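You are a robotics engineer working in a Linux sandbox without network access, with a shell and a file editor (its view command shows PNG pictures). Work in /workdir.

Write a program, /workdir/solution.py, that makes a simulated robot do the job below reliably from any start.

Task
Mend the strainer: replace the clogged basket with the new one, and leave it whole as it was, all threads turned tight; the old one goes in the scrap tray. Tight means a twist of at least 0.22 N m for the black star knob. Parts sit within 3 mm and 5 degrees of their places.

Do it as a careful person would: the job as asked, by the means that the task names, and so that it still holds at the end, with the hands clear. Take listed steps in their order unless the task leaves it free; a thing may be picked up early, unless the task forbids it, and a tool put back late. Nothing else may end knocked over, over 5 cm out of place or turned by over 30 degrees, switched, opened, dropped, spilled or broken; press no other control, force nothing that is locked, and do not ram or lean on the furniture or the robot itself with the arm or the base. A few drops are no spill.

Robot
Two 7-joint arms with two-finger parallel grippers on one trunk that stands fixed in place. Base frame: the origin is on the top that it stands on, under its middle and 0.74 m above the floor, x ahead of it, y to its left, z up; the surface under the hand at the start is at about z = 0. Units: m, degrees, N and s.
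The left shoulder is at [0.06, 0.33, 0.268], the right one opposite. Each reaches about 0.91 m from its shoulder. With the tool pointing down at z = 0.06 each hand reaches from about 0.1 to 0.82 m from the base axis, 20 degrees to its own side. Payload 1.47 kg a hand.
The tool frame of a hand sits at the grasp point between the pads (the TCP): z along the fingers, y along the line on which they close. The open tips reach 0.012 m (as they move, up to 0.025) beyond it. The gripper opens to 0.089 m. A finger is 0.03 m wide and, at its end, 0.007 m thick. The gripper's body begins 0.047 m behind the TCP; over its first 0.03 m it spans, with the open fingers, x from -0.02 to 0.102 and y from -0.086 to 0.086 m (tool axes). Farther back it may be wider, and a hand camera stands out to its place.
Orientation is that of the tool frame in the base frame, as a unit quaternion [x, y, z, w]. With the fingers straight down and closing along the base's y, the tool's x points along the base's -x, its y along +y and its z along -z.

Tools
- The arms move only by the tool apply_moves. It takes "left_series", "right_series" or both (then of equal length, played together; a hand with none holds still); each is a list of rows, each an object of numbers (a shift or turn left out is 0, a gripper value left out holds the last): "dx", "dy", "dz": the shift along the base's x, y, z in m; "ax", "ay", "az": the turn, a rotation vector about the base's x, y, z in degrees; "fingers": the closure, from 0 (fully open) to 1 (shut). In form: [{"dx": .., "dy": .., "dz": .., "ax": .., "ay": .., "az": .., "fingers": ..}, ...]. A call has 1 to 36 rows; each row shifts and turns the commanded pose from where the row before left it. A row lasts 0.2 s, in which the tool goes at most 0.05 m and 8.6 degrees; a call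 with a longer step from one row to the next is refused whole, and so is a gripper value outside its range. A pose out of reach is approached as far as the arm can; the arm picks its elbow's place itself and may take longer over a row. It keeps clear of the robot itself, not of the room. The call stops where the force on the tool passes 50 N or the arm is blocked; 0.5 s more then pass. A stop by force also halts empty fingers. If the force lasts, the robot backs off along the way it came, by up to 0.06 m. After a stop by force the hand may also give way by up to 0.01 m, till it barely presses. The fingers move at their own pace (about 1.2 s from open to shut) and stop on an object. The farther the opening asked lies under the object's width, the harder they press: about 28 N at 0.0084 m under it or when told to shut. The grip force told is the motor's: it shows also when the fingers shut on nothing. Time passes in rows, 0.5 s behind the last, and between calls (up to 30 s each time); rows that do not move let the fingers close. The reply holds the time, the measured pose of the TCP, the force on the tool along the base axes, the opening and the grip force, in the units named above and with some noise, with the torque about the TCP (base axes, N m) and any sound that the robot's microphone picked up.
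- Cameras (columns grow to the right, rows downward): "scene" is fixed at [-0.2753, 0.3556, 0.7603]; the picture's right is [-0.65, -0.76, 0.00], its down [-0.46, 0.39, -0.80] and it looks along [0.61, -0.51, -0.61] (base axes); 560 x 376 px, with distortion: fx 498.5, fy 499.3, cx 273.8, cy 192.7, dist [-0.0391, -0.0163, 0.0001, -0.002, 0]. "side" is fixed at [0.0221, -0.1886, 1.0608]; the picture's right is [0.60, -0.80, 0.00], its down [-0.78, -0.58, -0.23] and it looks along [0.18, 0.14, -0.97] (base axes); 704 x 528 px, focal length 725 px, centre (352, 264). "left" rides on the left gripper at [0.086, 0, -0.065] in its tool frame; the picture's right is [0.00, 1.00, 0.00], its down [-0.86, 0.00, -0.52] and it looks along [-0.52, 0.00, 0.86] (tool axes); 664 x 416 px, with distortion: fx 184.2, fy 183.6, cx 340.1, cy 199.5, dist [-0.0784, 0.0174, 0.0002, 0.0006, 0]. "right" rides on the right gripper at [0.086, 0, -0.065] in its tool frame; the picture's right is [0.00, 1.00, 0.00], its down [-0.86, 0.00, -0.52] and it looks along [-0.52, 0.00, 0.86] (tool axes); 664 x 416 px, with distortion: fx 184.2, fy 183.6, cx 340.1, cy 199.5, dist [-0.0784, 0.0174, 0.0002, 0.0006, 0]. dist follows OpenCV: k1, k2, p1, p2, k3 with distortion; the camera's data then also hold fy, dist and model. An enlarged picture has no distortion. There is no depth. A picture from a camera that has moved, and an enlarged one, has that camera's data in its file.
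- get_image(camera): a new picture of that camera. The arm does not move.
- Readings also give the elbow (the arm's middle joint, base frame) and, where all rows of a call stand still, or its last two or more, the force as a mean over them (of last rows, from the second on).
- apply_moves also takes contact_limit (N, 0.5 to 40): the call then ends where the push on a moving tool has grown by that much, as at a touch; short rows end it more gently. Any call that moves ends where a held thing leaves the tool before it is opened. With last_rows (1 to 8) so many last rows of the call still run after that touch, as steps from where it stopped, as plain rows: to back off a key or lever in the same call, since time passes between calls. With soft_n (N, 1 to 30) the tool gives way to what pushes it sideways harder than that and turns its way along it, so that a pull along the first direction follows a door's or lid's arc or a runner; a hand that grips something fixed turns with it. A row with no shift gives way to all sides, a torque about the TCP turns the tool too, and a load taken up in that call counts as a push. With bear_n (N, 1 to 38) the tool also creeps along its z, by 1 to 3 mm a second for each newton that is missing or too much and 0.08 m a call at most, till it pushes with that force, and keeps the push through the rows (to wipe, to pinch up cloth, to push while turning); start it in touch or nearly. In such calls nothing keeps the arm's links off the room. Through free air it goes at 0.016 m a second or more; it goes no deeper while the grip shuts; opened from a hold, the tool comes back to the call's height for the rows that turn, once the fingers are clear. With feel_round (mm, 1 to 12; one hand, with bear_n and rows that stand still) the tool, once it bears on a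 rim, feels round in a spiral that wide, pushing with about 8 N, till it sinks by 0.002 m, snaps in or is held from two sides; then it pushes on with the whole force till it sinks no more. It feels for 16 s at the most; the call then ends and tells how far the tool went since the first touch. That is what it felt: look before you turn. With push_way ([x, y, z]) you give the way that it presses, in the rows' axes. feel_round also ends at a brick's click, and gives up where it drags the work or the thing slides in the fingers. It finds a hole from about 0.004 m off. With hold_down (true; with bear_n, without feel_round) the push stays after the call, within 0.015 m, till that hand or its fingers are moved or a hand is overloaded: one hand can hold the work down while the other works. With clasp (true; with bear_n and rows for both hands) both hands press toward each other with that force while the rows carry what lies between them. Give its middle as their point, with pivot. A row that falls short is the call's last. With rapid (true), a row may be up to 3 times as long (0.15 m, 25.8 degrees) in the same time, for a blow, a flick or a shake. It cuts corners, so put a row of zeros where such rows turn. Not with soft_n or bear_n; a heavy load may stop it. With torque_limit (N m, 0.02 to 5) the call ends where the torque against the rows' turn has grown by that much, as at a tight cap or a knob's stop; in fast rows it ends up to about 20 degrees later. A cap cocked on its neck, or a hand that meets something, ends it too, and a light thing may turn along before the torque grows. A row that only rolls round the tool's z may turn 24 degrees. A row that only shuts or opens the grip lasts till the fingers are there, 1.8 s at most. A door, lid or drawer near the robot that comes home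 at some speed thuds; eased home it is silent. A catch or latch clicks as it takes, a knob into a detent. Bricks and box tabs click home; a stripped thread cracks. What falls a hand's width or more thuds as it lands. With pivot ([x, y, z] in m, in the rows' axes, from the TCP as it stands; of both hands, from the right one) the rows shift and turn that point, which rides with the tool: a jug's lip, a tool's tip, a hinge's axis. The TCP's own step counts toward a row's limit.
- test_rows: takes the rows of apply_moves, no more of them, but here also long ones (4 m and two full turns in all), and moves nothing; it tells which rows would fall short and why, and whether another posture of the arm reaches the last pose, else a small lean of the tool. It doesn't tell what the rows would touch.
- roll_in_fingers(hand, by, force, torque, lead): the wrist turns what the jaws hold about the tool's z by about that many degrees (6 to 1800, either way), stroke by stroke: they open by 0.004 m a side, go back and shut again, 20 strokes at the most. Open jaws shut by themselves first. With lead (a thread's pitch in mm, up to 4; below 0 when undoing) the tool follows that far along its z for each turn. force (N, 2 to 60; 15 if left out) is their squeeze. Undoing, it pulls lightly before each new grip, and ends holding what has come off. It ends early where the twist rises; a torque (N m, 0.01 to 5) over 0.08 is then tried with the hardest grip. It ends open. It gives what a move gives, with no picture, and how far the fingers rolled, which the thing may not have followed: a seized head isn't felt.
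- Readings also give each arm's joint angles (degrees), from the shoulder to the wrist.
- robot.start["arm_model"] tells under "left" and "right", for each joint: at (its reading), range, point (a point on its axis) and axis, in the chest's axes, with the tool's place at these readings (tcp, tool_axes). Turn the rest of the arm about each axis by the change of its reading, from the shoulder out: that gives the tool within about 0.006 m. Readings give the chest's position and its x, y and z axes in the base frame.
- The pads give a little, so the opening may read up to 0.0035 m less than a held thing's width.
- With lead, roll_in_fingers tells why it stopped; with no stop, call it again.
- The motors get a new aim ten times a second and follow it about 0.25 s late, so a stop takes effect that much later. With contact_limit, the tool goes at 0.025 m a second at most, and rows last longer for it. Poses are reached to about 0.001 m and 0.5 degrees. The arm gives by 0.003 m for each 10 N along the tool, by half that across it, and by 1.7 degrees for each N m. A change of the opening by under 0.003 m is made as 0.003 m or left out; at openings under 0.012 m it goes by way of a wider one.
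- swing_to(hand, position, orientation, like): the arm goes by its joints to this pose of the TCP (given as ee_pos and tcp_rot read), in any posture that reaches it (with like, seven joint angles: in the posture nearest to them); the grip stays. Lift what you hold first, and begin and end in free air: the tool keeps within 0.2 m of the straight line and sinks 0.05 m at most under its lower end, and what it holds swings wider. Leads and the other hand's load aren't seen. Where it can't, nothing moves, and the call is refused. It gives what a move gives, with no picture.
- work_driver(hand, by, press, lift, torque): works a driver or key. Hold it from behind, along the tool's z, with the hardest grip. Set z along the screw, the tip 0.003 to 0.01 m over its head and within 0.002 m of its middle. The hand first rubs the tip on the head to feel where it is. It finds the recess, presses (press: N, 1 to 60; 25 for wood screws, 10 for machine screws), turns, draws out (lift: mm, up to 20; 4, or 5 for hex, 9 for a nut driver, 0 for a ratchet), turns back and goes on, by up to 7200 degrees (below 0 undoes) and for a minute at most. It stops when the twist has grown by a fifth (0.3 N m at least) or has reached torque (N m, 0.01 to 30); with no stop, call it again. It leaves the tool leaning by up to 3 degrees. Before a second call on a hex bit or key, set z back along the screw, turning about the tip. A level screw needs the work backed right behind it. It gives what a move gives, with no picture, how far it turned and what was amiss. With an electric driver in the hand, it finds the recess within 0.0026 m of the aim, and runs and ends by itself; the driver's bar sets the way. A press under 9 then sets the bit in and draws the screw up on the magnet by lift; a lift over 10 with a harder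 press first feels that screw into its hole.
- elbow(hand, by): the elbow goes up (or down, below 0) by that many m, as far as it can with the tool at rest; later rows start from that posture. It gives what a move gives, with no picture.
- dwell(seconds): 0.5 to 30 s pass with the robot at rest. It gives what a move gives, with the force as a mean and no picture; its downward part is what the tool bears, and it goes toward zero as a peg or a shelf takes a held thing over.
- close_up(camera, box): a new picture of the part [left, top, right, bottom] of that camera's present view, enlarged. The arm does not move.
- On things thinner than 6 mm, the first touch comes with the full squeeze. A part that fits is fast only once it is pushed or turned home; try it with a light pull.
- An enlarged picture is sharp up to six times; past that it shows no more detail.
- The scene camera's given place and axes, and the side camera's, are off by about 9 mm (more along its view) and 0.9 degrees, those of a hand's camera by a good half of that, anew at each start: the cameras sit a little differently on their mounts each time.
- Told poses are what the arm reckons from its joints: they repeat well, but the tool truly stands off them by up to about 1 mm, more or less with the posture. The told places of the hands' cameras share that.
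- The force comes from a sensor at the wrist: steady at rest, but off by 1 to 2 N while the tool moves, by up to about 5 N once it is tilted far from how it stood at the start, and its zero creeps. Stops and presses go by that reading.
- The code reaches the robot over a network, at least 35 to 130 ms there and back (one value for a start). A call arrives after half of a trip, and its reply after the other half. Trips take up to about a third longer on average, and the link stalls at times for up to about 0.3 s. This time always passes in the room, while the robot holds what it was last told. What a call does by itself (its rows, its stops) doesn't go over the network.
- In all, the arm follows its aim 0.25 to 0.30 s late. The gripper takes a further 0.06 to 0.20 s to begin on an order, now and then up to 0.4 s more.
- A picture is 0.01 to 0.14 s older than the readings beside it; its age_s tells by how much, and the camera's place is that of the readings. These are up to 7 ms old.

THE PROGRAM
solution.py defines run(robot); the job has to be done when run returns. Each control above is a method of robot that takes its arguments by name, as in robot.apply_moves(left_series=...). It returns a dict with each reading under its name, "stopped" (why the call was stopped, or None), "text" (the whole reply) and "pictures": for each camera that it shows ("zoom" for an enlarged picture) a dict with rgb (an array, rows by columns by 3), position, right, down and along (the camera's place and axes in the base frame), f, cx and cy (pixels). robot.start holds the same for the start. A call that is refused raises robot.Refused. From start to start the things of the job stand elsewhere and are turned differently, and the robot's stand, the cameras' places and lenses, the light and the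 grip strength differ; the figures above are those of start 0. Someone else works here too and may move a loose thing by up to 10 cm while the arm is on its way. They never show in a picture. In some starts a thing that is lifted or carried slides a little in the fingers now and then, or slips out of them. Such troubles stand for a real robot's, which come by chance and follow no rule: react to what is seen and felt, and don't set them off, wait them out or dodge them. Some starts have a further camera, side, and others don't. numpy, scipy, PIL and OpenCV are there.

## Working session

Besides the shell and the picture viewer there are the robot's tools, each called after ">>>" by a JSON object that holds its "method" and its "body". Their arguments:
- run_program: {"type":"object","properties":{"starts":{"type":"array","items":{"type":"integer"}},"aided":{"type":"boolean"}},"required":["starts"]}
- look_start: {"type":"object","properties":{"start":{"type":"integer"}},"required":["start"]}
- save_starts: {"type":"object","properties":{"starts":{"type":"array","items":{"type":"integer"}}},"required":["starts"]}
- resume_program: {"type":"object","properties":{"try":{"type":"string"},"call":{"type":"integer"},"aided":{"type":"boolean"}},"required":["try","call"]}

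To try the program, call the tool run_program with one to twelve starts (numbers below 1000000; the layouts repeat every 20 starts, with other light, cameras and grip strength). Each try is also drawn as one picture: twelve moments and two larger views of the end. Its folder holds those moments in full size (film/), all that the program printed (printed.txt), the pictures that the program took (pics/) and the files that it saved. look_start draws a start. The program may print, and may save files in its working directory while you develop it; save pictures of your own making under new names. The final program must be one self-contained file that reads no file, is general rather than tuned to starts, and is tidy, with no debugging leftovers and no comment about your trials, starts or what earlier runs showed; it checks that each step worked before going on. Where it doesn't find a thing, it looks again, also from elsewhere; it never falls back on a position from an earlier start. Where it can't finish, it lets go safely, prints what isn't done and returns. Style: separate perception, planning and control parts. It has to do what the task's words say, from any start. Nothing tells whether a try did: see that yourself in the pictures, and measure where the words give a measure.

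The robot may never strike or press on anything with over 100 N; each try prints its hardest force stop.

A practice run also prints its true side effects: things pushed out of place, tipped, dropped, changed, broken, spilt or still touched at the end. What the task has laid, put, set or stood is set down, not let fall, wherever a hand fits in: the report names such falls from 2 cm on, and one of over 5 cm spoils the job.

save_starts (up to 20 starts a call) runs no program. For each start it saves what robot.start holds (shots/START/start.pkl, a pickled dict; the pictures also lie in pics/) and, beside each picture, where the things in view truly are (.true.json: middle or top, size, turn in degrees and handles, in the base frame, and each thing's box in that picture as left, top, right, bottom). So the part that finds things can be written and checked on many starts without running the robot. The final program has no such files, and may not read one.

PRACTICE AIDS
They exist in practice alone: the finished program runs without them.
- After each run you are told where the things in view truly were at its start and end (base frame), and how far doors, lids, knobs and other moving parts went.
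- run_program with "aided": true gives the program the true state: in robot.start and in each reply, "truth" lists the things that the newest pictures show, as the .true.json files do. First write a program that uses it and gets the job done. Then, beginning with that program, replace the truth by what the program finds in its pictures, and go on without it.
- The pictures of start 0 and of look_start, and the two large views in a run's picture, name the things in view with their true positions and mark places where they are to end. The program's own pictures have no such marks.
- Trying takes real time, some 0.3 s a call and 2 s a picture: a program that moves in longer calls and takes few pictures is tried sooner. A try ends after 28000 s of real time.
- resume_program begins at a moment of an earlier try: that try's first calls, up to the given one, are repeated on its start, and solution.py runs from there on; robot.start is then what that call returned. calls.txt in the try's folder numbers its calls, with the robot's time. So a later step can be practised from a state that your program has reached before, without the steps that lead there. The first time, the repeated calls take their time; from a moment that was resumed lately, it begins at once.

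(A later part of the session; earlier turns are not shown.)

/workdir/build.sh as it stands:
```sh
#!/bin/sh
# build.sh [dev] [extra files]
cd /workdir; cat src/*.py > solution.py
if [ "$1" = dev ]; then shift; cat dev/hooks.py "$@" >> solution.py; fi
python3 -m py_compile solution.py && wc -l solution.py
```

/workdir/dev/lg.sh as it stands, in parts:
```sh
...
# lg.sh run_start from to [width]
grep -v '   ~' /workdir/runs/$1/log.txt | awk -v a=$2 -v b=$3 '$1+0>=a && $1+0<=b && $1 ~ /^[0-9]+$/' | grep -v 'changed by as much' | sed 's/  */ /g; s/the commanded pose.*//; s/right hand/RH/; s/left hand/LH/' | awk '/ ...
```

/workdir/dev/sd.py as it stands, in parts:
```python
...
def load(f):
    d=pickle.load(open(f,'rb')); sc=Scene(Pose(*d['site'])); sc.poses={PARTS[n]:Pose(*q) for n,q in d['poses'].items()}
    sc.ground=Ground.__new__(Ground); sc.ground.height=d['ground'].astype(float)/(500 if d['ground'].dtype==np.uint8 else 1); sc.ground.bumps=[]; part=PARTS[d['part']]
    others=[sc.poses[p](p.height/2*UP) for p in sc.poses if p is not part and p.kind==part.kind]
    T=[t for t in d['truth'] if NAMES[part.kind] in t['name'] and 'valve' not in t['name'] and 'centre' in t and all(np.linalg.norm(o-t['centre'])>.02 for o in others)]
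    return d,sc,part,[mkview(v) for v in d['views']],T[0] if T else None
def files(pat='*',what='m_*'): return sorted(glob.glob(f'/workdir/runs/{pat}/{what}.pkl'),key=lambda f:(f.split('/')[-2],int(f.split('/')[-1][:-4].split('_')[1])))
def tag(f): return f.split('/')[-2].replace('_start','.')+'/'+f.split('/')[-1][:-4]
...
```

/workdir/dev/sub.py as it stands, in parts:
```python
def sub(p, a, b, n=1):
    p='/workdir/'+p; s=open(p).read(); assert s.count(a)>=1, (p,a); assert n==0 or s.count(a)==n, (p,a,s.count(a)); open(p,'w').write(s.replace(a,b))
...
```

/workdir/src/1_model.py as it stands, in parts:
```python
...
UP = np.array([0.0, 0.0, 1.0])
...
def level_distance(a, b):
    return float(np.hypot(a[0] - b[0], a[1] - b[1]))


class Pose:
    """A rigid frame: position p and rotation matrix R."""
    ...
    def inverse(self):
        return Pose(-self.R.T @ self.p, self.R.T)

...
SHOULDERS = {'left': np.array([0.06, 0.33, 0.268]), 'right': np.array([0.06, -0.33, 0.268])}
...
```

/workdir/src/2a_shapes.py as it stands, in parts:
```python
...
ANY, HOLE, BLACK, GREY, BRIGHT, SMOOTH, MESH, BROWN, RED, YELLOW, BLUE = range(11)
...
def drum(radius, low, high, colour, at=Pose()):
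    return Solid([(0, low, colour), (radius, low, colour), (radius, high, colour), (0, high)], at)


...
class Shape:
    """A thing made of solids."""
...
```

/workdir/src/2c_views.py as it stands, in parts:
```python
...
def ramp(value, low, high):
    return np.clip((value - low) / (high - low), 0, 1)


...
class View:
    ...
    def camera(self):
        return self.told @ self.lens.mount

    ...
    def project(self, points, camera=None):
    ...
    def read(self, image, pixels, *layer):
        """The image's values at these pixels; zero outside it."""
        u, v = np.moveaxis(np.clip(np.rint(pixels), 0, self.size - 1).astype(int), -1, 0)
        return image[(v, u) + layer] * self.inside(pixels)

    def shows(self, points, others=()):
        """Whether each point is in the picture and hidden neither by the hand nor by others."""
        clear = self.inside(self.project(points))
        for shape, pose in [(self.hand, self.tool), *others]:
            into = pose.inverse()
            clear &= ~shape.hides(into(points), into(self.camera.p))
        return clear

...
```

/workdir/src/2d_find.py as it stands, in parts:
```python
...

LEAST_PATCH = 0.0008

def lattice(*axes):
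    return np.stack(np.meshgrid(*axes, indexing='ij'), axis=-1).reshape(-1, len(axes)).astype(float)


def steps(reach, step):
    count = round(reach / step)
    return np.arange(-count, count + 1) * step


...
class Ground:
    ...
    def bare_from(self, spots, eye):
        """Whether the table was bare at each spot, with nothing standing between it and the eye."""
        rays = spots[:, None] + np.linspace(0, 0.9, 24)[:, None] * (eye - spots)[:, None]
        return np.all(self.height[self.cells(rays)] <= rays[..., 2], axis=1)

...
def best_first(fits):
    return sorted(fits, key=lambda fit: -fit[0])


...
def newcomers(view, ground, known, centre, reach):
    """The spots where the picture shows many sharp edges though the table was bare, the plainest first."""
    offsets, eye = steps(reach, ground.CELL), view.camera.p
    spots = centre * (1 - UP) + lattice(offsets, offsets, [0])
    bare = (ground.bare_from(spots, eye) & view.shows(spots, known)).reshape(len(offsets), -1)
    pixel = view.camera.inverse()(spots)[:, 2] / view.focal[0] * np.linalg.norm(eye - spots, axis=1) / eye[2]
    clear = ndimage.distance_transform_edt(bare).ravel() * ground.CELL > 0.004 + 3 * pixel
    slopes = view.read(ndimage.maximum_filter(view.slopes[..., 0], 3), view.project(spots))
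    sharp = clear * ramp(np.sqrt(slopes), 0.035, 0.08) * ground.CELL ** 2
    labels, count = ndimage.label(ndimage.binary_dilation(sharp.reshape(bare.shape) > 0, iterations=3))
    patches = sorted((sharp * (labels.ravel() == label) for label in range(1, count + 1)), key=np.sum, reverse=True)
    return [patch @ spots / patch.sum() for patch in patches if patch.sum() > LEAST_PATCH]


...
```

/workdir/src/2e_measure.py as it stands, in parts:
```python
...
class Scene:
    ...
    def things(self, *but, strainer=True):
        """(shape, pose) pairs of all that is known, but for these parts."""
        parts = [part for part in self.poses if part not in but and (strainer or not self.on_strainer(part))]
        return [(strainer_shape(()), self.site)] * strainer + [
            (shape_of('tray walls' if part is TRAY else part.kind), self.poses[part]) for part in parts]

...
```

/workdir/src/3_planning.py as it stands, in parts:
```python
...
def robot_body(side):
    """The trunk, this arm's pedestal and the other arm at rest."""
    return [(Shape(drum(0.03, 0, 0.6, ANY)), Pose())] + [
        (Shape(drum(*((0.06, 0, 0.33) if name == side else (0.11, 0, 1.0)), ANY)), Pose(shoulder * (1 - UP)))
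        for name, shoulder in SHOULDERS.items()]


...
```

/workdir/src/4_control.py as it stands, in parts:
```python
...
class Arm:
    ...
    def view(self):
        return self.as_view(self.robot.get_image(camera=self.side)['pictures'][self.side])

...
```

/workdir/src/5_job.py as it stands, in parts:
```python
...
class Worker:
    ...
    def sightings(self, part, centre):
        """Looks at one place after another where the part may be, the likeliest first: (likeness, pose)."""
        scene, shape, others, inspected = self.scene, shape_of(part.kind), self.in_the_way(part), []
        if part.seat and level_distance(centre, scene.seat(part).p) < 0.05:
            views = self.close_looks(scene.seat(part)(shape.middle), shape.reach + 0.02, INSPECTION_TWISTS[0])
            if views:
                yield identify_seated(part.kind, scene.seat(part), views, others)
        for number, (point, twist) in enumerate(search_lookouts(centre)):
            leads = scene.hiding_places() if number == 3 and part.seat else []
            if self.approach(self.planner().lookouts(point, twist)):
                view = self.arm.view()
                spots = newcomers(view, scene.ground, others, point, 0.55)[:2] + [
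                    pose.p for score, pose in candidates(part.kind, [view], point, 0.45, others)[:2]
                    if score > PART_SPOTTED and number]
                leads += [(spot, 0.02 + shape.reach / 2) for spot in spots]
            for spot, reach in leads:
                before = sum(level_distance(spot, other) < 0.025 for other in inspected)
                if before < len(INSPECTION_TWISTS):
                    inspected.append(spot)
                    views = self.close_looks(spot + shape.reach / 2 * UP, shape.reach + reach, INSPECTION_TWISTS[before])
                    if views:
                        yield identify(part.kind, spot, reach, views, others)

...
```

```bash
cd /workdir; cat dev/sub.py; cat > /tmp/b.py <<'E'
exec(open('/workdir/dev/sd.py').read())
def newc(view, ground, known, centre, reach):
    offsets, eye = steps(reach, ground.CELL), view.camera.p
    spots = centre * (1 - UP) + lattice(offsets, offsets, [0])
    bare = (ground.bare_from(spots, eye) & view.shows(spots, known)).reshape(len(offsets), -1)
    pixel = view.camera.inverse()(spots)[:, 2] / view.focal[0] * np.linalg.norm(eye - spots, axis=1) / eye[2]
    clear = ndimage.distance_transform_edt(bare).ravel() * ground.CELL > 0.004 + 3 * pixel
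    slopes = view.read(ndimage.maximum_filter(view.slopes[..., 0], 3), view.project(spots))
    sharp = clear * ramp(np.sqrt(slopes), 0.035, 0.08) * ground.CELL ** 2
    labels, count = ndimage.label(ndimage.binary_dilation(sharp.reshape(bare.shape) > 0, iterations=3))
    patches = sorted((sharp * (labels.ravel() == label) for label in range(1, count + 1)), key=np.sum, reverse=True)
    return [(patch.sum(),patch @ spots / patch.sum()) for patch in patches if patch.sum() > LEAST_PATCH]
last=set()
for f in files('015*','s_*')+files('017*','m_*_new'):
    d,sc,part,V,T=load(f)
    if T is None or T['centre'][2]>.07: continue
    key=(f.split('/')[-2],part.name,tuple(np.round(T['centre'],2)),len(V),f if 'new' in f else 0)
    if key in last or len(V)>3: continue
    last.add(key); c=np.array(T['centre']); t=time.time(); v=V[-1]; eye=v.camera.p; sc.ground.height=ndimage.grey_opening(sc.ground.height,5)
    cen=d['centre'] if 'centre' in d else d['pose'][0]; out=[]
    body=[(Shape(drum(0.12,0,.33,ANY)),Pose(s*(1-UP))) for s in SHOULDERS.values()]+[(Shape(drum(0.06,0,.6,ANY)),Pose())]
    C=newc(v,sc.ground,sc.things(part)+body,cen,.55)
    C=sorted(C,key=lambda x:-min(x[0],.004)/(1+(level_distance(x[1],cen)/.15)**2))
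    hit=[level_distance(p+(eye-p)*c[2]/eye[2],c)<.04 for s,p in C]
    print(tag(f),part.kind,hit.index(True) if any(hit) else '-','d %.2f'%level_distance(c,cen),[(round(s*1e4),p[:2].round(2).tolist()) for s,p in C[:4]])
E
OMP_NUM_THREADS=1 timeout 500 python3 /tmp/b.py
```

```text
def sub(p, a, b, n=1):
    p='/workdir/'+p; s=open(p).read(); assert s.count(a)>=1, (p,a); assert n==0 or s.count(a)==n, (p,a,s.count(a)); open(p,'w').write(s.replace(a,b))
def cut(f,a,b,new):
    f='/workdir/'+f; s=open(f).read(); i=s.index(a); j=s.index(b,i) if b else len(s); open(f,'w').write(s[:i]+new+s[j:])
015.11/s_298 plug 0 d 0.03 [(22, [0.27, 0.1])]
015.11/s_325 knob 0 d 0.02 [(23, [0.36, 0.05])]
015.11/s_354 bell 0 d 0.06 [(50, [0.33, -0.2])]
015.11/s_378 new basket 0 d 0.08 [(27, [0.71, 0.03])]
015.11/s_387 new basket 0 d 0.08 [(44, [0.74, 0.03]), (286, [1.17, -0.2]), (56, [1.15, 0.27])]
015.11/s_473 new basket 0 d 0.14 [(12, [0.76, -0.08])]
015.11/s_482 new basket 0 d 0.14 [(22, [0.77, -0.08]), (202, [1.17, -0.24]), (31, [1.15, 0.32])]
015.11/s_616 bar 0 d 0.03 [(61, [0.31, 0.2]), (9, [0.25, 0.39])]
015.11/s_624 bar 0 d 0.03 [(58, [0.32, 0.19])]
015.11/s_650 knob 0 d 0.13 [(24, [0.3, 0.13])]
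015.11/s_657 knob 0 d 0.13 [(23, [0.31, 0.13])]
015.11/s_692 knob 0 d 0.01 [(16, [0.44, 0.11])]
015.11/s_747 knob 0 d 0.01 [(15, [0.45, 0.11]), (14, [0.3, 0.38])]
015.11/s_899 plug 0 d 0.02 [(28, [0.28, 0.1]), (10, [0.24, 0.39])]
015.11/s_1049 bell 0 d 0.00 [(49, [0.36, -0.21])]
015.11/s_1300 bell 0 d 0.07 [(49, [0.38, -0.11]), (10, [-0.14, -0.17])]
015.11/s_1367 bell 0 d 0.07 [(67, [0.38, -0.12]), (8, [0.24, -0.03])]
015.7/s_302 new basket 0 d 0.05 [(34, [0.11, -0.13])]
015.7/s_311 new basket 0 d 0.05 [(30, [0.12, -0.12])]
015.7/s_692 bar 0 d 0.02 [(64, [0.5, -0.34])]
015.7/s_698 bar 0 d 0.02 [(57, [0.5, -0.34]), (45, [0.86, -0.79]), (23, [0.04, -0.74])]
015.7/s_724 knob - d 0.23 [(150, [0.73, -0.31]), (11, [-0.09, 0.11]), (8, [0.68, -0.46])]
015.7/s_731 knob 0 d 0.23 [(25, [0.31, 0.3]), (45, [0.35, 0.55])]
015.7/s_1089 knob 0 d 0.01 [(14, [0.36, 0.06]), (150, [0.68, -0.38]), (25, [-0.09, -0.23]), (16, [-0.09, 0.11])]
015.7/s_1095 knob 0 d 0.01 [(18, [0.36, 0.06]), (96, [0.45, 0.55]), (13, [0.75, -0.35]), (14, [0.73, -0.41])]
015.7/s_1136 knob 0 d 0.01 [(20, [0.34, 0.04]), (164, [0.69, -0.37]), (23, [-0.09, -0.24]), (16, [-0.09, 0.11])]
015.7/s_1141 knob 0 d 0.01 [(18, [0.34, 0.06]), (86, [0.43, 0.55]), (12, [0.74, -0.41])]
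015.9/s_341 new basket 0 d 0.05 [(31, [-0.08, -0.21])]
015.9/s_462 new basket 0 d 0.05 [(19, [-0.02, -0.2])]
015.9/s_471 new basket 0 d 0.05 [(20, [-0.02, -0.19])]
015.9/s_648 new basket 0 d 0.02 [(30, [-0.02, -0.19])]
015.9/s_703 bar 0 d 0.02 [(64, [0.43, 0.24])]
015.9/s_711 bar 0 d 0.02 [(58, [0.43, 0.23])]
015.9/s_737 knob 0 d 0.09 [(11, [0.27, 0.07]), (8, [0.37, 0.54])]
015.9/s_742 knob 0 d 0.09 [(15, [0.27, 0.07])]
015.9/s_949 knob - d 0.29 [(20, [0.12, 0.07])]
015.9/s_957 knob 1 d 0.29 [(17, [0.16, 0.1]), (19, [0.27, -0.24])]
017.200/m_506_new plug 0 d 0.04 [(32, [0.09, 0.11])]
017.202/m_218_new bell - d 0.45 []
017.202/m_223_new bell - d 0.45 []
017.202/m_228_new bell 0 d 0.45 [(79, [0.41, 0.02])]
017.202/m_233_new bell - d 0.55 []
017.202/m_258_new bell - d 0.55 []
017.202/m_263_new bell - d 0.21 [(22, [0.42, -0.04])]
017.202/m_370_new plug 0 d 0.09 [(22, [0.45, -0.22]), (10, [0.42, -0.06])]
017.202/m_517_new bell 0 d 0.05 [(62, [0.51, -0.46])]
017.202/m_530_new bell 0 d 0.05 [(67, [0.52, -0.47])]
017.202/m_817_new bar 0 d 0.00 [(35, [0.41, 0.15]), (11, [0.47, -0.0])]
017.204/m_375_new bar 0 d 0.03 [(59, [0.28, 0.21])]
017.206/m_482_new plug 0 d 0.03 [(24, [0.16, 0.17]), (8, [0.33, -0.05]), (25, [-0.38, -0.02])]
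017.206/m_506_new plug 0 d 0.08 [(16, [0.08, 0.19]), (9, [0.33, -0.05]), (16, [-0.37, -0.03])]
017.213/m_316_new new basket 0 d 0.09 [(30, [0.62, 0.04])]
```

```bash
cd /workdir; cat > /tmp/e.py <<'E'
exec(open('/workdir/dev/sub.py').read())
sub('src/2d_find.py','''    """The spots where the picture shows many sharp edges though the table was bare, the plainest first."""''','''    """The spots where the picture shows many sharp edges though the table was bare, the likeliest first."""''')
sub('src/2d_find.py','''    patches = sorted((sharp * (labels.ravel() == label) for label in range(1, count + 1)), key=np.sum, reverse=True)
    return [patch @ spots / patch.sum() for patch in patches if patch.sum() > LEAST_PATCH]
''','''    patches = [sharp * (labels.ravel() == label) for label in range(1, count + 1)]
    found = [(patch.sum(), patch @ spots / patch.sum()) for patch in patches if patch.sum() > LEAST_PATCH]
    return [spot for _, spot in best_first(
        (min(area, FULL_PATCH) / (1 + (level_distance(spot, centre) / 0.15) ** 2), spot) for area, spot in found)]
''')
sub('src/2d_find.py','LEAST_PATCH = 0.0008','LEAST_PATCH, FULL_PATCH = 0.0008, 0.004')
sub('src/5_job.py','newcomers(view, scene.ground, others, point, 0.55)[:2]','newcomers(view, scene.ground, others + robot_body(self.arm.side), point, 0.55)[:2]')
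E
python3 /tmp/e.py; ./build.sh dev
```

```text
2024 solution.py
```

>>> {"method": "run_program", "body": {"starts": [302,306,311,317,305,313,309,300,312,304,307,319], "aided": true}}

```text
start 302: the program ran to its end; ended at 902 s after 573 calls; force stops 0; side effects: none; picture: runs/021_start302/film.png
truly, at the start (base frame, m): new basket middle [0.218, -0.002, 0.036], turned -47.0 degrees; bell cover middle [0.31, -0.1, 0.098], turned -90.0 degrees; yellow clamp bar middle [0.31, -0.1, 0.158], turned -90.0 degrees; black star knob middle [0.31, -0.036, 0.175], turned -90.0 degrees; black star knob middle [0.31, -0.164, 0.175], turned -90.0 degrees; scrap tray top [0.33, -0.44, 0.004], turned -90.0 degrees; leaflet middle [0.583, -0.138, 0.133], turned -82.0 degrees; scrap tray middle [0.33, -0.44, 0.02], turned -90.0 degrees
truly, at the end (base frame, m): new basket middle [0.311, -0.1, 0.066], turned -121.0 degrees; bell cover middle [0.31, -0.1, 0.098], turned -90.0 degrees; yellow clamp bar middle [0.31, -0.099, 0.158], turned -90.0 degrees; black star knob middle [0.31, -0.036, 0.175], turned 117.0 degrees; black star knob middle [0.31, -0.164, 0.175], turned 109.0 degrees; clogged basket middle [0.331, -0.44, 0.04], turned -90.0 degrees; scrap tray top [0.33, -0.44, 0.004], turned -90.0 degrees; scrap tray middle [0.33, -0.44, 0.02], turned -90.0 degrees; leaflet middle [0.583, -0.138, 0.133], turned -82.0 degrees
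The strainer is mended, and the clogged basket is in the scrap tray.

start 306: the program ran to its end; ended at 752 s after 507 calls; force stops 0; side effects: none; picture: runs/021_start306/film.png
truly, at the start (base frame, m): new basket middle [0.31, 0.041, 0.036], turned -107.0 degrees; bell cover middle [0.148, 0.007, 0.098], turned -45.0 degrees; yellow clamp bar middle [0.148, 0.007, 0.158], turned -45.0 degrees; black star knob middle [0.103, 0.052, 0.175], turned -45.0 degrees; black star knob middle [0.194, -0.038, 0.175], turned -45.0 degrees; scrap tray top [0.366, -0.137, 0.004], turned 115.0 degrees; scrap tray middle [0.366, -0.137, 0.02], turned 115.0 degrees; leaflet middle [0.347, 0.332, 0.133], turned -47.0 degrees
truly, at the end (base frame, m): new basket middle [0.328, 0.044, 0.036], turned -99.0 degrees; magnet plug middle [0.135, 0.162, 0.018], turned -105.0 degrees; bell cover middle [0.345, -0.305, 0.054], turned -30.0 degrees; yellow clamp bar middle [0.545, -0.079, 0.006], turned -75.0 degrees; black star knob middle [0.491, 0.043, 0.011], turned 45.0 degrees; black star knob middle [0.22, 0.135, 0.011], turned 83.0 degrees; clogged basket middle [0.35, 0.003, 0.023], turned 118.0 degrees; scrap tray top [0.378, -0.153, 0.004], turned 118.0 degrees; leaflet middle [0.335, 0.362, 0.133], turned -46.0 degrees
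Stopped: the hand met something on its way to the clogged basket. Not done: put the clogged basket in the scrap tray; put the new basket in its place; put the magnet plug in its place; put the bell cover in its place; put the clamp bar in its place; put the first knob in its place; put the second knob in its place; tighten the first knob; tighten the second knob.

start 311: the program ran to its end; ended at 945 s after 630 calls; force stops 0; side effects: none; picture: runs/021_start311/film.png
truly, at the start (base frame, m): new basket middle [0.665, -0.04, 0.036], turned 168.0 degrees; bell cover middle [0.5, -0.01, 0.098], turned 180.0 degrees; yellow clamp bar middle [0.5, -0.01, 0.158], turned 180.0 degrees; black star knob middle [0.564, -0.01, 0.175], turned -180.0 degrees; black star knob middle [0.436, -0.01, 0.175], turned -180.0 degrees; scrap tray top [0.16, -0.03, 0.004], turned 180.0 degrees; leaflet middle [0.634, -0.212, 0.133], turned -179.0 degrees
truly, at the end (base frame, m): new basket middle [0.5, -0.009, 0.066], turned 107.0 degrees; bell cover middle [0.499, -0.01, 0.098], turned 180.0 degrees; yellow clamp bar middle [0.5, -0.009, 0.158], turned 180.0 degrees; black star knob middle [0.564, -0.01, 0.175], turned -27.0 degrees; black star knob middle [0.436, -0.01, 0.175], turned 33.0 degrees; clogged basket middle [0.16, -0.029, 0.04], turned 165.0 degrees; scrap tray top [0.16, -0.03, 0.004], turned 180.0 degrees
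The strainer is mended, and the clogged basket is in the scrap tray.

start 317: the program ran to its end; ended at 877 s after 606 calls; force stops 0; side effects: none; picture: runs/021_start317/film.png
truly, at the start (base frame, m): new basket middle [0.673, -0.096, 0.036], turned 16.0 degrees; bell cover middle [0.5, 0.01, 0.098], turned 0.0 degrees; yellow clamp bar middle [0.5, 0.01, 0.158], turned 0.0 degrees; black star knob middle [0.436, 0.01, 0.175], turned 0.0 degrees; black star knob middle [0.564, 0.01, 0.175], turned 0.0 degrees; scrap tray top [0.84, 0.03, 0.004], turned 0.0 degrees; red-plugged valve body middle [0.26, -0.176, 0.027], turned 13.0 degrees
truly, at the end (base frame, m): new basket middle [0.5, 0.01, 0.066], turned 46.0 degrees; bell cover middle [0.5, 0.01, 0.098], turned 0.0 degrees; yellow clamp bar middle [0.501, 0.011, 0.158], turned 0.0 degrees; black star knob middle [0.436, 0.01, 0.175], turned -92.0 degrees; black star knob middle [0.564, 0.01, 0.175], turned -141.0 degrees; clogged basket middle [0.826, 0.02, 0.04], turned -60.0 degrees; scrap tray top [0.84, 0.03, 0.004], turned 0.0 degrees; red-plugged valve body middle [0.26, -0.176, 0.027], turned 13.0 degrees
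The strainer is mended, and the clogged basket is in the scrap tray.

start 305: the program ran to its end; ended at 922 s after 559 calls; force stops 0; side effects: none; picture: runs/021_start305/film.png
truly, at the start (base frame, m): new basket middle [0.244, 0.096, 0.036], turned 46.0 degrees; bell cover middle [0.361, 0.205, 0.098], turned -135.0 degrees; yellow clamp bar middle [0.361, 0.205, 0.158], turned -135.0 degrees; black star knob middle [0.406, 0.25, 0.175], turned -135.0 degrees; black star knob middle [0.315, 0.16, 0.175], turned -135.0 degrees; scrap tray top [0.134, -0.05, 0.004], turned -135.0 degrees
truly, at the end (base frame, m): new basket middle [0.36, 0.205, 0.066], turned 65.0 degrees; bell cover middle [0.362, 0.205, 0.098], turned -134.0 degrees; yellow clamp bar middle [0.361, 0.205, 0.158], turned -135.0 degrees; black star knob middle [0.406, 0.25, 0.175], turned 78.0 degrees; black star knob middle [0.315, 0.16, 0.175], turned -161.0 degrees; clogged basket middle [0.136, -0.05, 0.04], turned -135.0 degrees; scrap tray top [0.134, -0.05, 0.004], turned -135.0 degrees
The strainer is mended, and the clogged basket is in the scrap tray.

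start 313: the program ran to its end; ended at 960 s after 589 calls; force stops 0; side effects: none; picture: runs/021_start313/film.png
truly, at the start (base frame, m): new basket middle [0.701, 0.107, 0.036], turned 78.0 degrees; bell cover middle [0.5, 0.01, 0.098], turned 0.0 degrees; yellow clamp bar middle [0.5, 0.01, 0.158], turned 0.0 degrees; black star knob middle [0.436, 0.01, 0.175], turned 0.0 degrees; black star knob middle [0.564, 0.01, 0.175], turned 0.0 degrees; scrap tray top [0.84, 0.03, 0.004], turned 0.0 degrees; leaflet middle [0.444, 0.36, 0.133], turned -10.0 degrees; red-plugged valve body middle [0.26, -0.176, 0.027], turned 13.0 degrees
truly, at the end (base frame, m): new basket middle [0.501, 0.009, 0.066], turned 60.0 degrees; bell cover middle [0.501, 0.011, 0.098], turned -1.0 degrees; yellow clamp bar middle [0.5, 0.01, 0.158], turned 0.0 degrees; black star knob middle [0.436, 0.01, 0.175], turned 40.0 degrees; black star knob middle [0.564, 0.01, 0.175], turned -142.0 degrees; clogged basket middle [0.811, 0.04, 0.04], turned 105.0 degrees; scrap tray top [0.84, 0.03, 0.004], turned 0.0 degrees; leaflet middle [0.444, 0.36, 0.133], turned -10.0 degrees
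The strainer is mended, and the clogged basket is in the scrap tray.

start 309: the program ran to its end; ended at 1022 s after 696 calls; force stops 0; side effects: none; picture: runs/021_start309/film.png
truly, at the start (base frame, m): new basket middle [0.004, -0.223, 0.036], turned 40.0 degrees; bell cover middle [0.21, -0.1, 0.098], turned -90.0 degrees; yellow clamp bar middle [0.21, -0.1, 0.158], turned -90.0 degrees; black star knob middle [0.21, -0.036, 0.175], turned -90.0 degrees; black star knob middle [0.21, -0.164, 0.175], turned -90.0 degrees; scrap tray top [0.26, -0.338, 0.004], turned -23.0 degrees; leaflet middle [0.535, -0.109, 0.133], turned -100.0 degrees; scrap tray middle [0.26, -0.338, 0.02], turned -23.0 degrees
truly, at the end (base frame, m): new basket middle [0.21, -0.1, 0.066], turned 117.0 degrees; bell cover middle [0.21, -0.101, 0.098], turned -90.0 degrees; yellow clamp bar middle [0.209, -0.1, 0.158], turned -90.0 degrees; black star knob middle [0.21, -0.036, 0.175], turned 116.0 degrees; black star knob middle [0.21, -0.164, 0.175], turned -2.0 degrees; clogged basket middle [0.267, -0.318, 0.04], turned 15.0 degrees; scrap tray top [0.26, -0.338, 0.004], turned -23.0 degrees
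The strainer is mended, and the clogged basket is in the scrap tray.

start 300: the program ran to its end; ended at 1178 s after 759 calls; force stops 0; side effects: none; picture: runs/021_start300/film.png
truly, at the start (base frame, m): new basket middle [0.293, 0.031, 0.036], turned 72.0 degrees; bell cover middle [0.148, 0.007, 0.098], turned -45.0 degrees; yellow clamp bar middle [0.148, 0.007, 0.158], turned -45.0 degrees; black star knob middle [0.103, 0.052, 0.175], turned -45.0 degrees; black star knob middle [0.194, -0.038, 0.175], turned -45.0 degrees; scrap tray top [0.403, -0.219, 0.004], turned -45.0 degrees; leaflet middle [0.417, 0.198, 0.133], turned -63.0 degrees; scrap tray middle [0.403, -0.219, 0.02], turned -45.0 degrees
truly, at the end (base frame, m): new basket middle [0.148, 0.007, 0.066], turned -107.0 degrees; magnet plug middle [0.149, 0.007, 0.106], turned -43.0 degrees; bell cover middle [0.149, 0.007, 0.098], turned -90.0 degrees; yellow clamp bar middle [0.148, 0.007, 0.158], turned -45.0 degrees; black star knob middle [0.103, 0.052, 0.175], turned -12.0 degrees; black star knob middle [0.194, -0.038, 0.175], turned 167.0 degrees; clogged basket middle [0.403, -0.219, 0.04], turned -45.0 degrees; scrap tray top [0.403, -0.219, 0.004], turned -45.0 degrees; leaflet middle [0.417, 0.198, 0.133], turned -63.0 degrees
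The strainer is mended, and the clogged basket is in the scrap tray.

start 312: the program ran to its end; ended at 998 s after 659 calls; force stops 0; side effects: none; picture: runs/021_start312/film.png
truly, at the start (base frame, m): new basket middle [0.605, 0.138, 0.036], turned -148.0 degrees; bell cover middle [0.5, 0.01, 0.098], turned 0.0 degrees; yellow clamp bar middle [0.5, 0.01, 0.158], turned 0.0 degrees; black star knob middle [0.436, 0.01, 0.175], turned 0.0 degrees; black star knob middle [0.564, 0.01, 0.175], turned 0.0 degrees; scrap tray top [0.758, 0.05, 0.004], turned 97.0 degrees; red-plugged valve body middle [0.26, -0.176, 0.027], turned 13.0 degrees; leaflet middle [0.589, 0.307, 0.133], turned -2.0 degrees
truly, at the end (base frame, m): new basket middle [0.5, 0.011, 0.066], turned 92.0 degrees; bell cover middle [0.5, 0.01, 0.098], turned -60.0 degrees; yellow clamp bar middle [0.5, 0.01, 0.158], turned 0.0 degrees; black star knob middle [0.436, 0.01, 0.175], turned -88.0 degrees; black star knob middle [0.564, 0.01, 0.175], turned -25.0 degrees; clogged basket middle [0.758, 0.049, 0.04], turned -29.0 degrees; scrap tray top [0.758, 0.05, 0.004], turned 97.0 degrees; red-plugged valve body middle [0.26, -0.176, 0.027], turned 13.0 degrees
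The strainer is mended, and the clogged basket is in the scrap tray.

start 304: the program ran to its end; ended at 906 s after 586 calls; force stops 0; side effects: none; picture: runs/021_start304/film.png
truly, at the start (base frame, m): new basket middle [0.502, 0.174, 0.036], turned 94.0 degrees; bell cover middle [0.5, -0.01, 0.098], turned 180.0 degrees; yellow clamp bar middle [0.5, -0.01, 0.158], turned 180.0 degrees; black star knob middle [0.564, -0.01, 0.175], turned -180.0 degrees; black star knob middle [0.436, -0.01, 0.175], turned -180.0 degrees; scrap tray top [0.16, -0.03, 0.004], turned 180.0 degrees; leaflet middle [0.514, -0.257, 0.076], turned 161.0 degrees
truly, at the end (base frame, m): new basket middle [0.501, -0.011, 0.066], turned 110.0 degrees; bell cover middle [0.5, -0.011, 0.098], turned -180.0 degrees; yellow clamp bar middle [0.501, -0.011, 0.158], turned -180.0 degrees; black star knob middle [0.564, -0.01, 0.175], turned 92.0 degrees; black star knob middle [0.436, -0.01, 0.175], turned 156.0 degrees; clogged basket middle [0.16, -0.03, 0.04], turned 165.0 degrees; scrap tray top [0.16, -0.03, 0.004], turned -180.0 degrees; leaflet middle [0.515, -0.257, 0.076], turned 161.0 degrees
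The strainer is mended, and the clogged basket is in the scrap tray.

start 307: the program ran to its end; ended at 919 s after 617 calls; force stops 0; side effects: none; picture: runs/021_start307/film.png
truly, at the start (base frame, m): new basket middle [0.186, -0.146, 0.036], turned 99.0 degrees; bell cover middle [0.31, -0.1, 0.098], turned -90.0 degrees; yellow clamp bar middle [0.31, -0.1, 0.158], turned -90.0 degrees; black star knob middle [0.31, -0.036, 0.175], turned -90.0 degrees; black star knob middle [0.31, -0.164, 0.175], turned -90.0 degrees; scrap tray top [0.33, -0.44, 0.004], turned -90.0 degrees; scrap tray middle [0.33, -0.44, 0.02], turned -90.0 degrees; leaflet middle [0.522, 0.015, 0.133], turned -90.0 degrees
truly, at the end (base frame, m): new basket middle [0.311, -0.1, 0.066], turned 19.0 degrees; bell cover middle [0.311, -0.1, 0.098], turned -90.0 degrees; yellow clamp bar middle [0.31, -0.099, 0.158], turned -90.0 degrees; black star knob middle [0.31, -0.036, 0.175], turned 126.0 degrees; black star knob middle [0.31, -0.164, 0.175], turned 125.0 degrees; clogged basket middle [0.331, -0.44, 0.04], turned -90.0 degrees; scrap tray top [0.33, -0.44, 0.004], turned -90.0 degrees; scrap tray middle [0.33, -0.44, 0.02], turned -90.0 degrees
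The strainer is mended, and the clogged basket is in the scrap tray.

start 319: the program ran to its end; ended at 902 s after 567 calls; force stops 0; side effects: none; picture: runs/021_start319/film.png
truly, at the start (base frame, m): new basket middle [0.301, -0.028, 0.036], turned -168.0 degrees; bell cover middle [0.361, 0.205, 0.098], turned -135.0 degrees; yellow clamp bar middle [0.361, 0.205, 0.158], turned -135.0 degrees; black star knob middle [0.406, 0.25, 0.175], turned -135.0 degrees; black star knob middle [0.315, 0.16, 0.175], turned -135.0 degrees; scrap tray top [0.134, -0.05, 0.004], turned -135.0 degrees; red-plugged valve body middle [0.399, 0.506, 0.027], turned -122.0 degrees
truly, at the end (base frame, m): new basket middle [0.359, 0.206, 0.066], turned -107.0 degrees; bell cover middle [0.362, 0.205, 0.098], turned 150.0 degrees; yellow clamp bar middle [0.361, 0.206, 0.158], turned -135.0 degrees; black star knob middle [0.406, 0.25, 0.175], turned 74.0 degrees; black star knob middle [0.315, 0.16, 0.175], turned 78.0 degrees; clogged basket middle [0.134, -0.049, 0.04], turned -105.0 degrees; scrap tray top [0.134, -0.05, 0.004], turned -135.0 degrees
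The strainer is mended, and the clogged basket is in the scrap tray.
```

```bash
cd /workdir; grep '!!' runs/021_*/log.txt | sed 's/runs\/021_start//; s/\/log.txt//; s/  */ /g' | cut -c1-140; grep -n 'scrap' runs/021_start306/log.txt | head -3
```

```text
300: 385 630.6 !! Lost the bell cover was not where it should be
304: 315 496.6 !! Lost the magnet plug was not where it should be
305: 305 518.3 !! Lost the new basket was not where it should be
306: 279 446.4 !! Lost the clogged basket was not where it should be
306: 306 480.4 !! Setback the hand met something on its way to the clogged basket
306: 345 534.6 !! Setback the hand met something on its way to the clogged basket
306: 360 553.9 !! Setback the hand met something on its way to the clogged basket
306: 375 572.7 !! Setback the hand met something on its way to the clogged basket
306: 387 589.9 !! Setback the hand met something on its way to the clogged basket
306: 400 607.6 !! Setback the hand met something on its way to the clogged basket
306: 413 624.0 !! Setback the hand met something on its way to the clogged basket
306: 428 645.8 !! Setback the hand met something on its way to the clogged basket
306: 443 662.2 !! Setback the hand met something on its way to the clogged basket
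306: 449 672.2 !! Setback stopped in row 11 (left hand): the arm was blocked (forearm on something outside); the commanded pose is now the m
306: 467 699.1 !! Setback the hand met something on its way to the clogged basket
306: 481 717.8 !! Setback the hand met something on its way to the clogged basket
306: 496 738.8 !! Setback the hand met something on its way to the clogged basket
306: 498 741.3 !! Trouble the hand met something on its way to the clogged basket
307: 218 358.8 !! Lost the bell cover was not where it should be
311: 316 491.2 !! Lost the new basket was not where it should be
312: 345 529.8 !! Setback the right arm could not swing: it found no way there; nothing moved
317: 189 317.1 !! Lost the clamp bar was not where it should be
174: 265  426.1  scrap clogged basket
```

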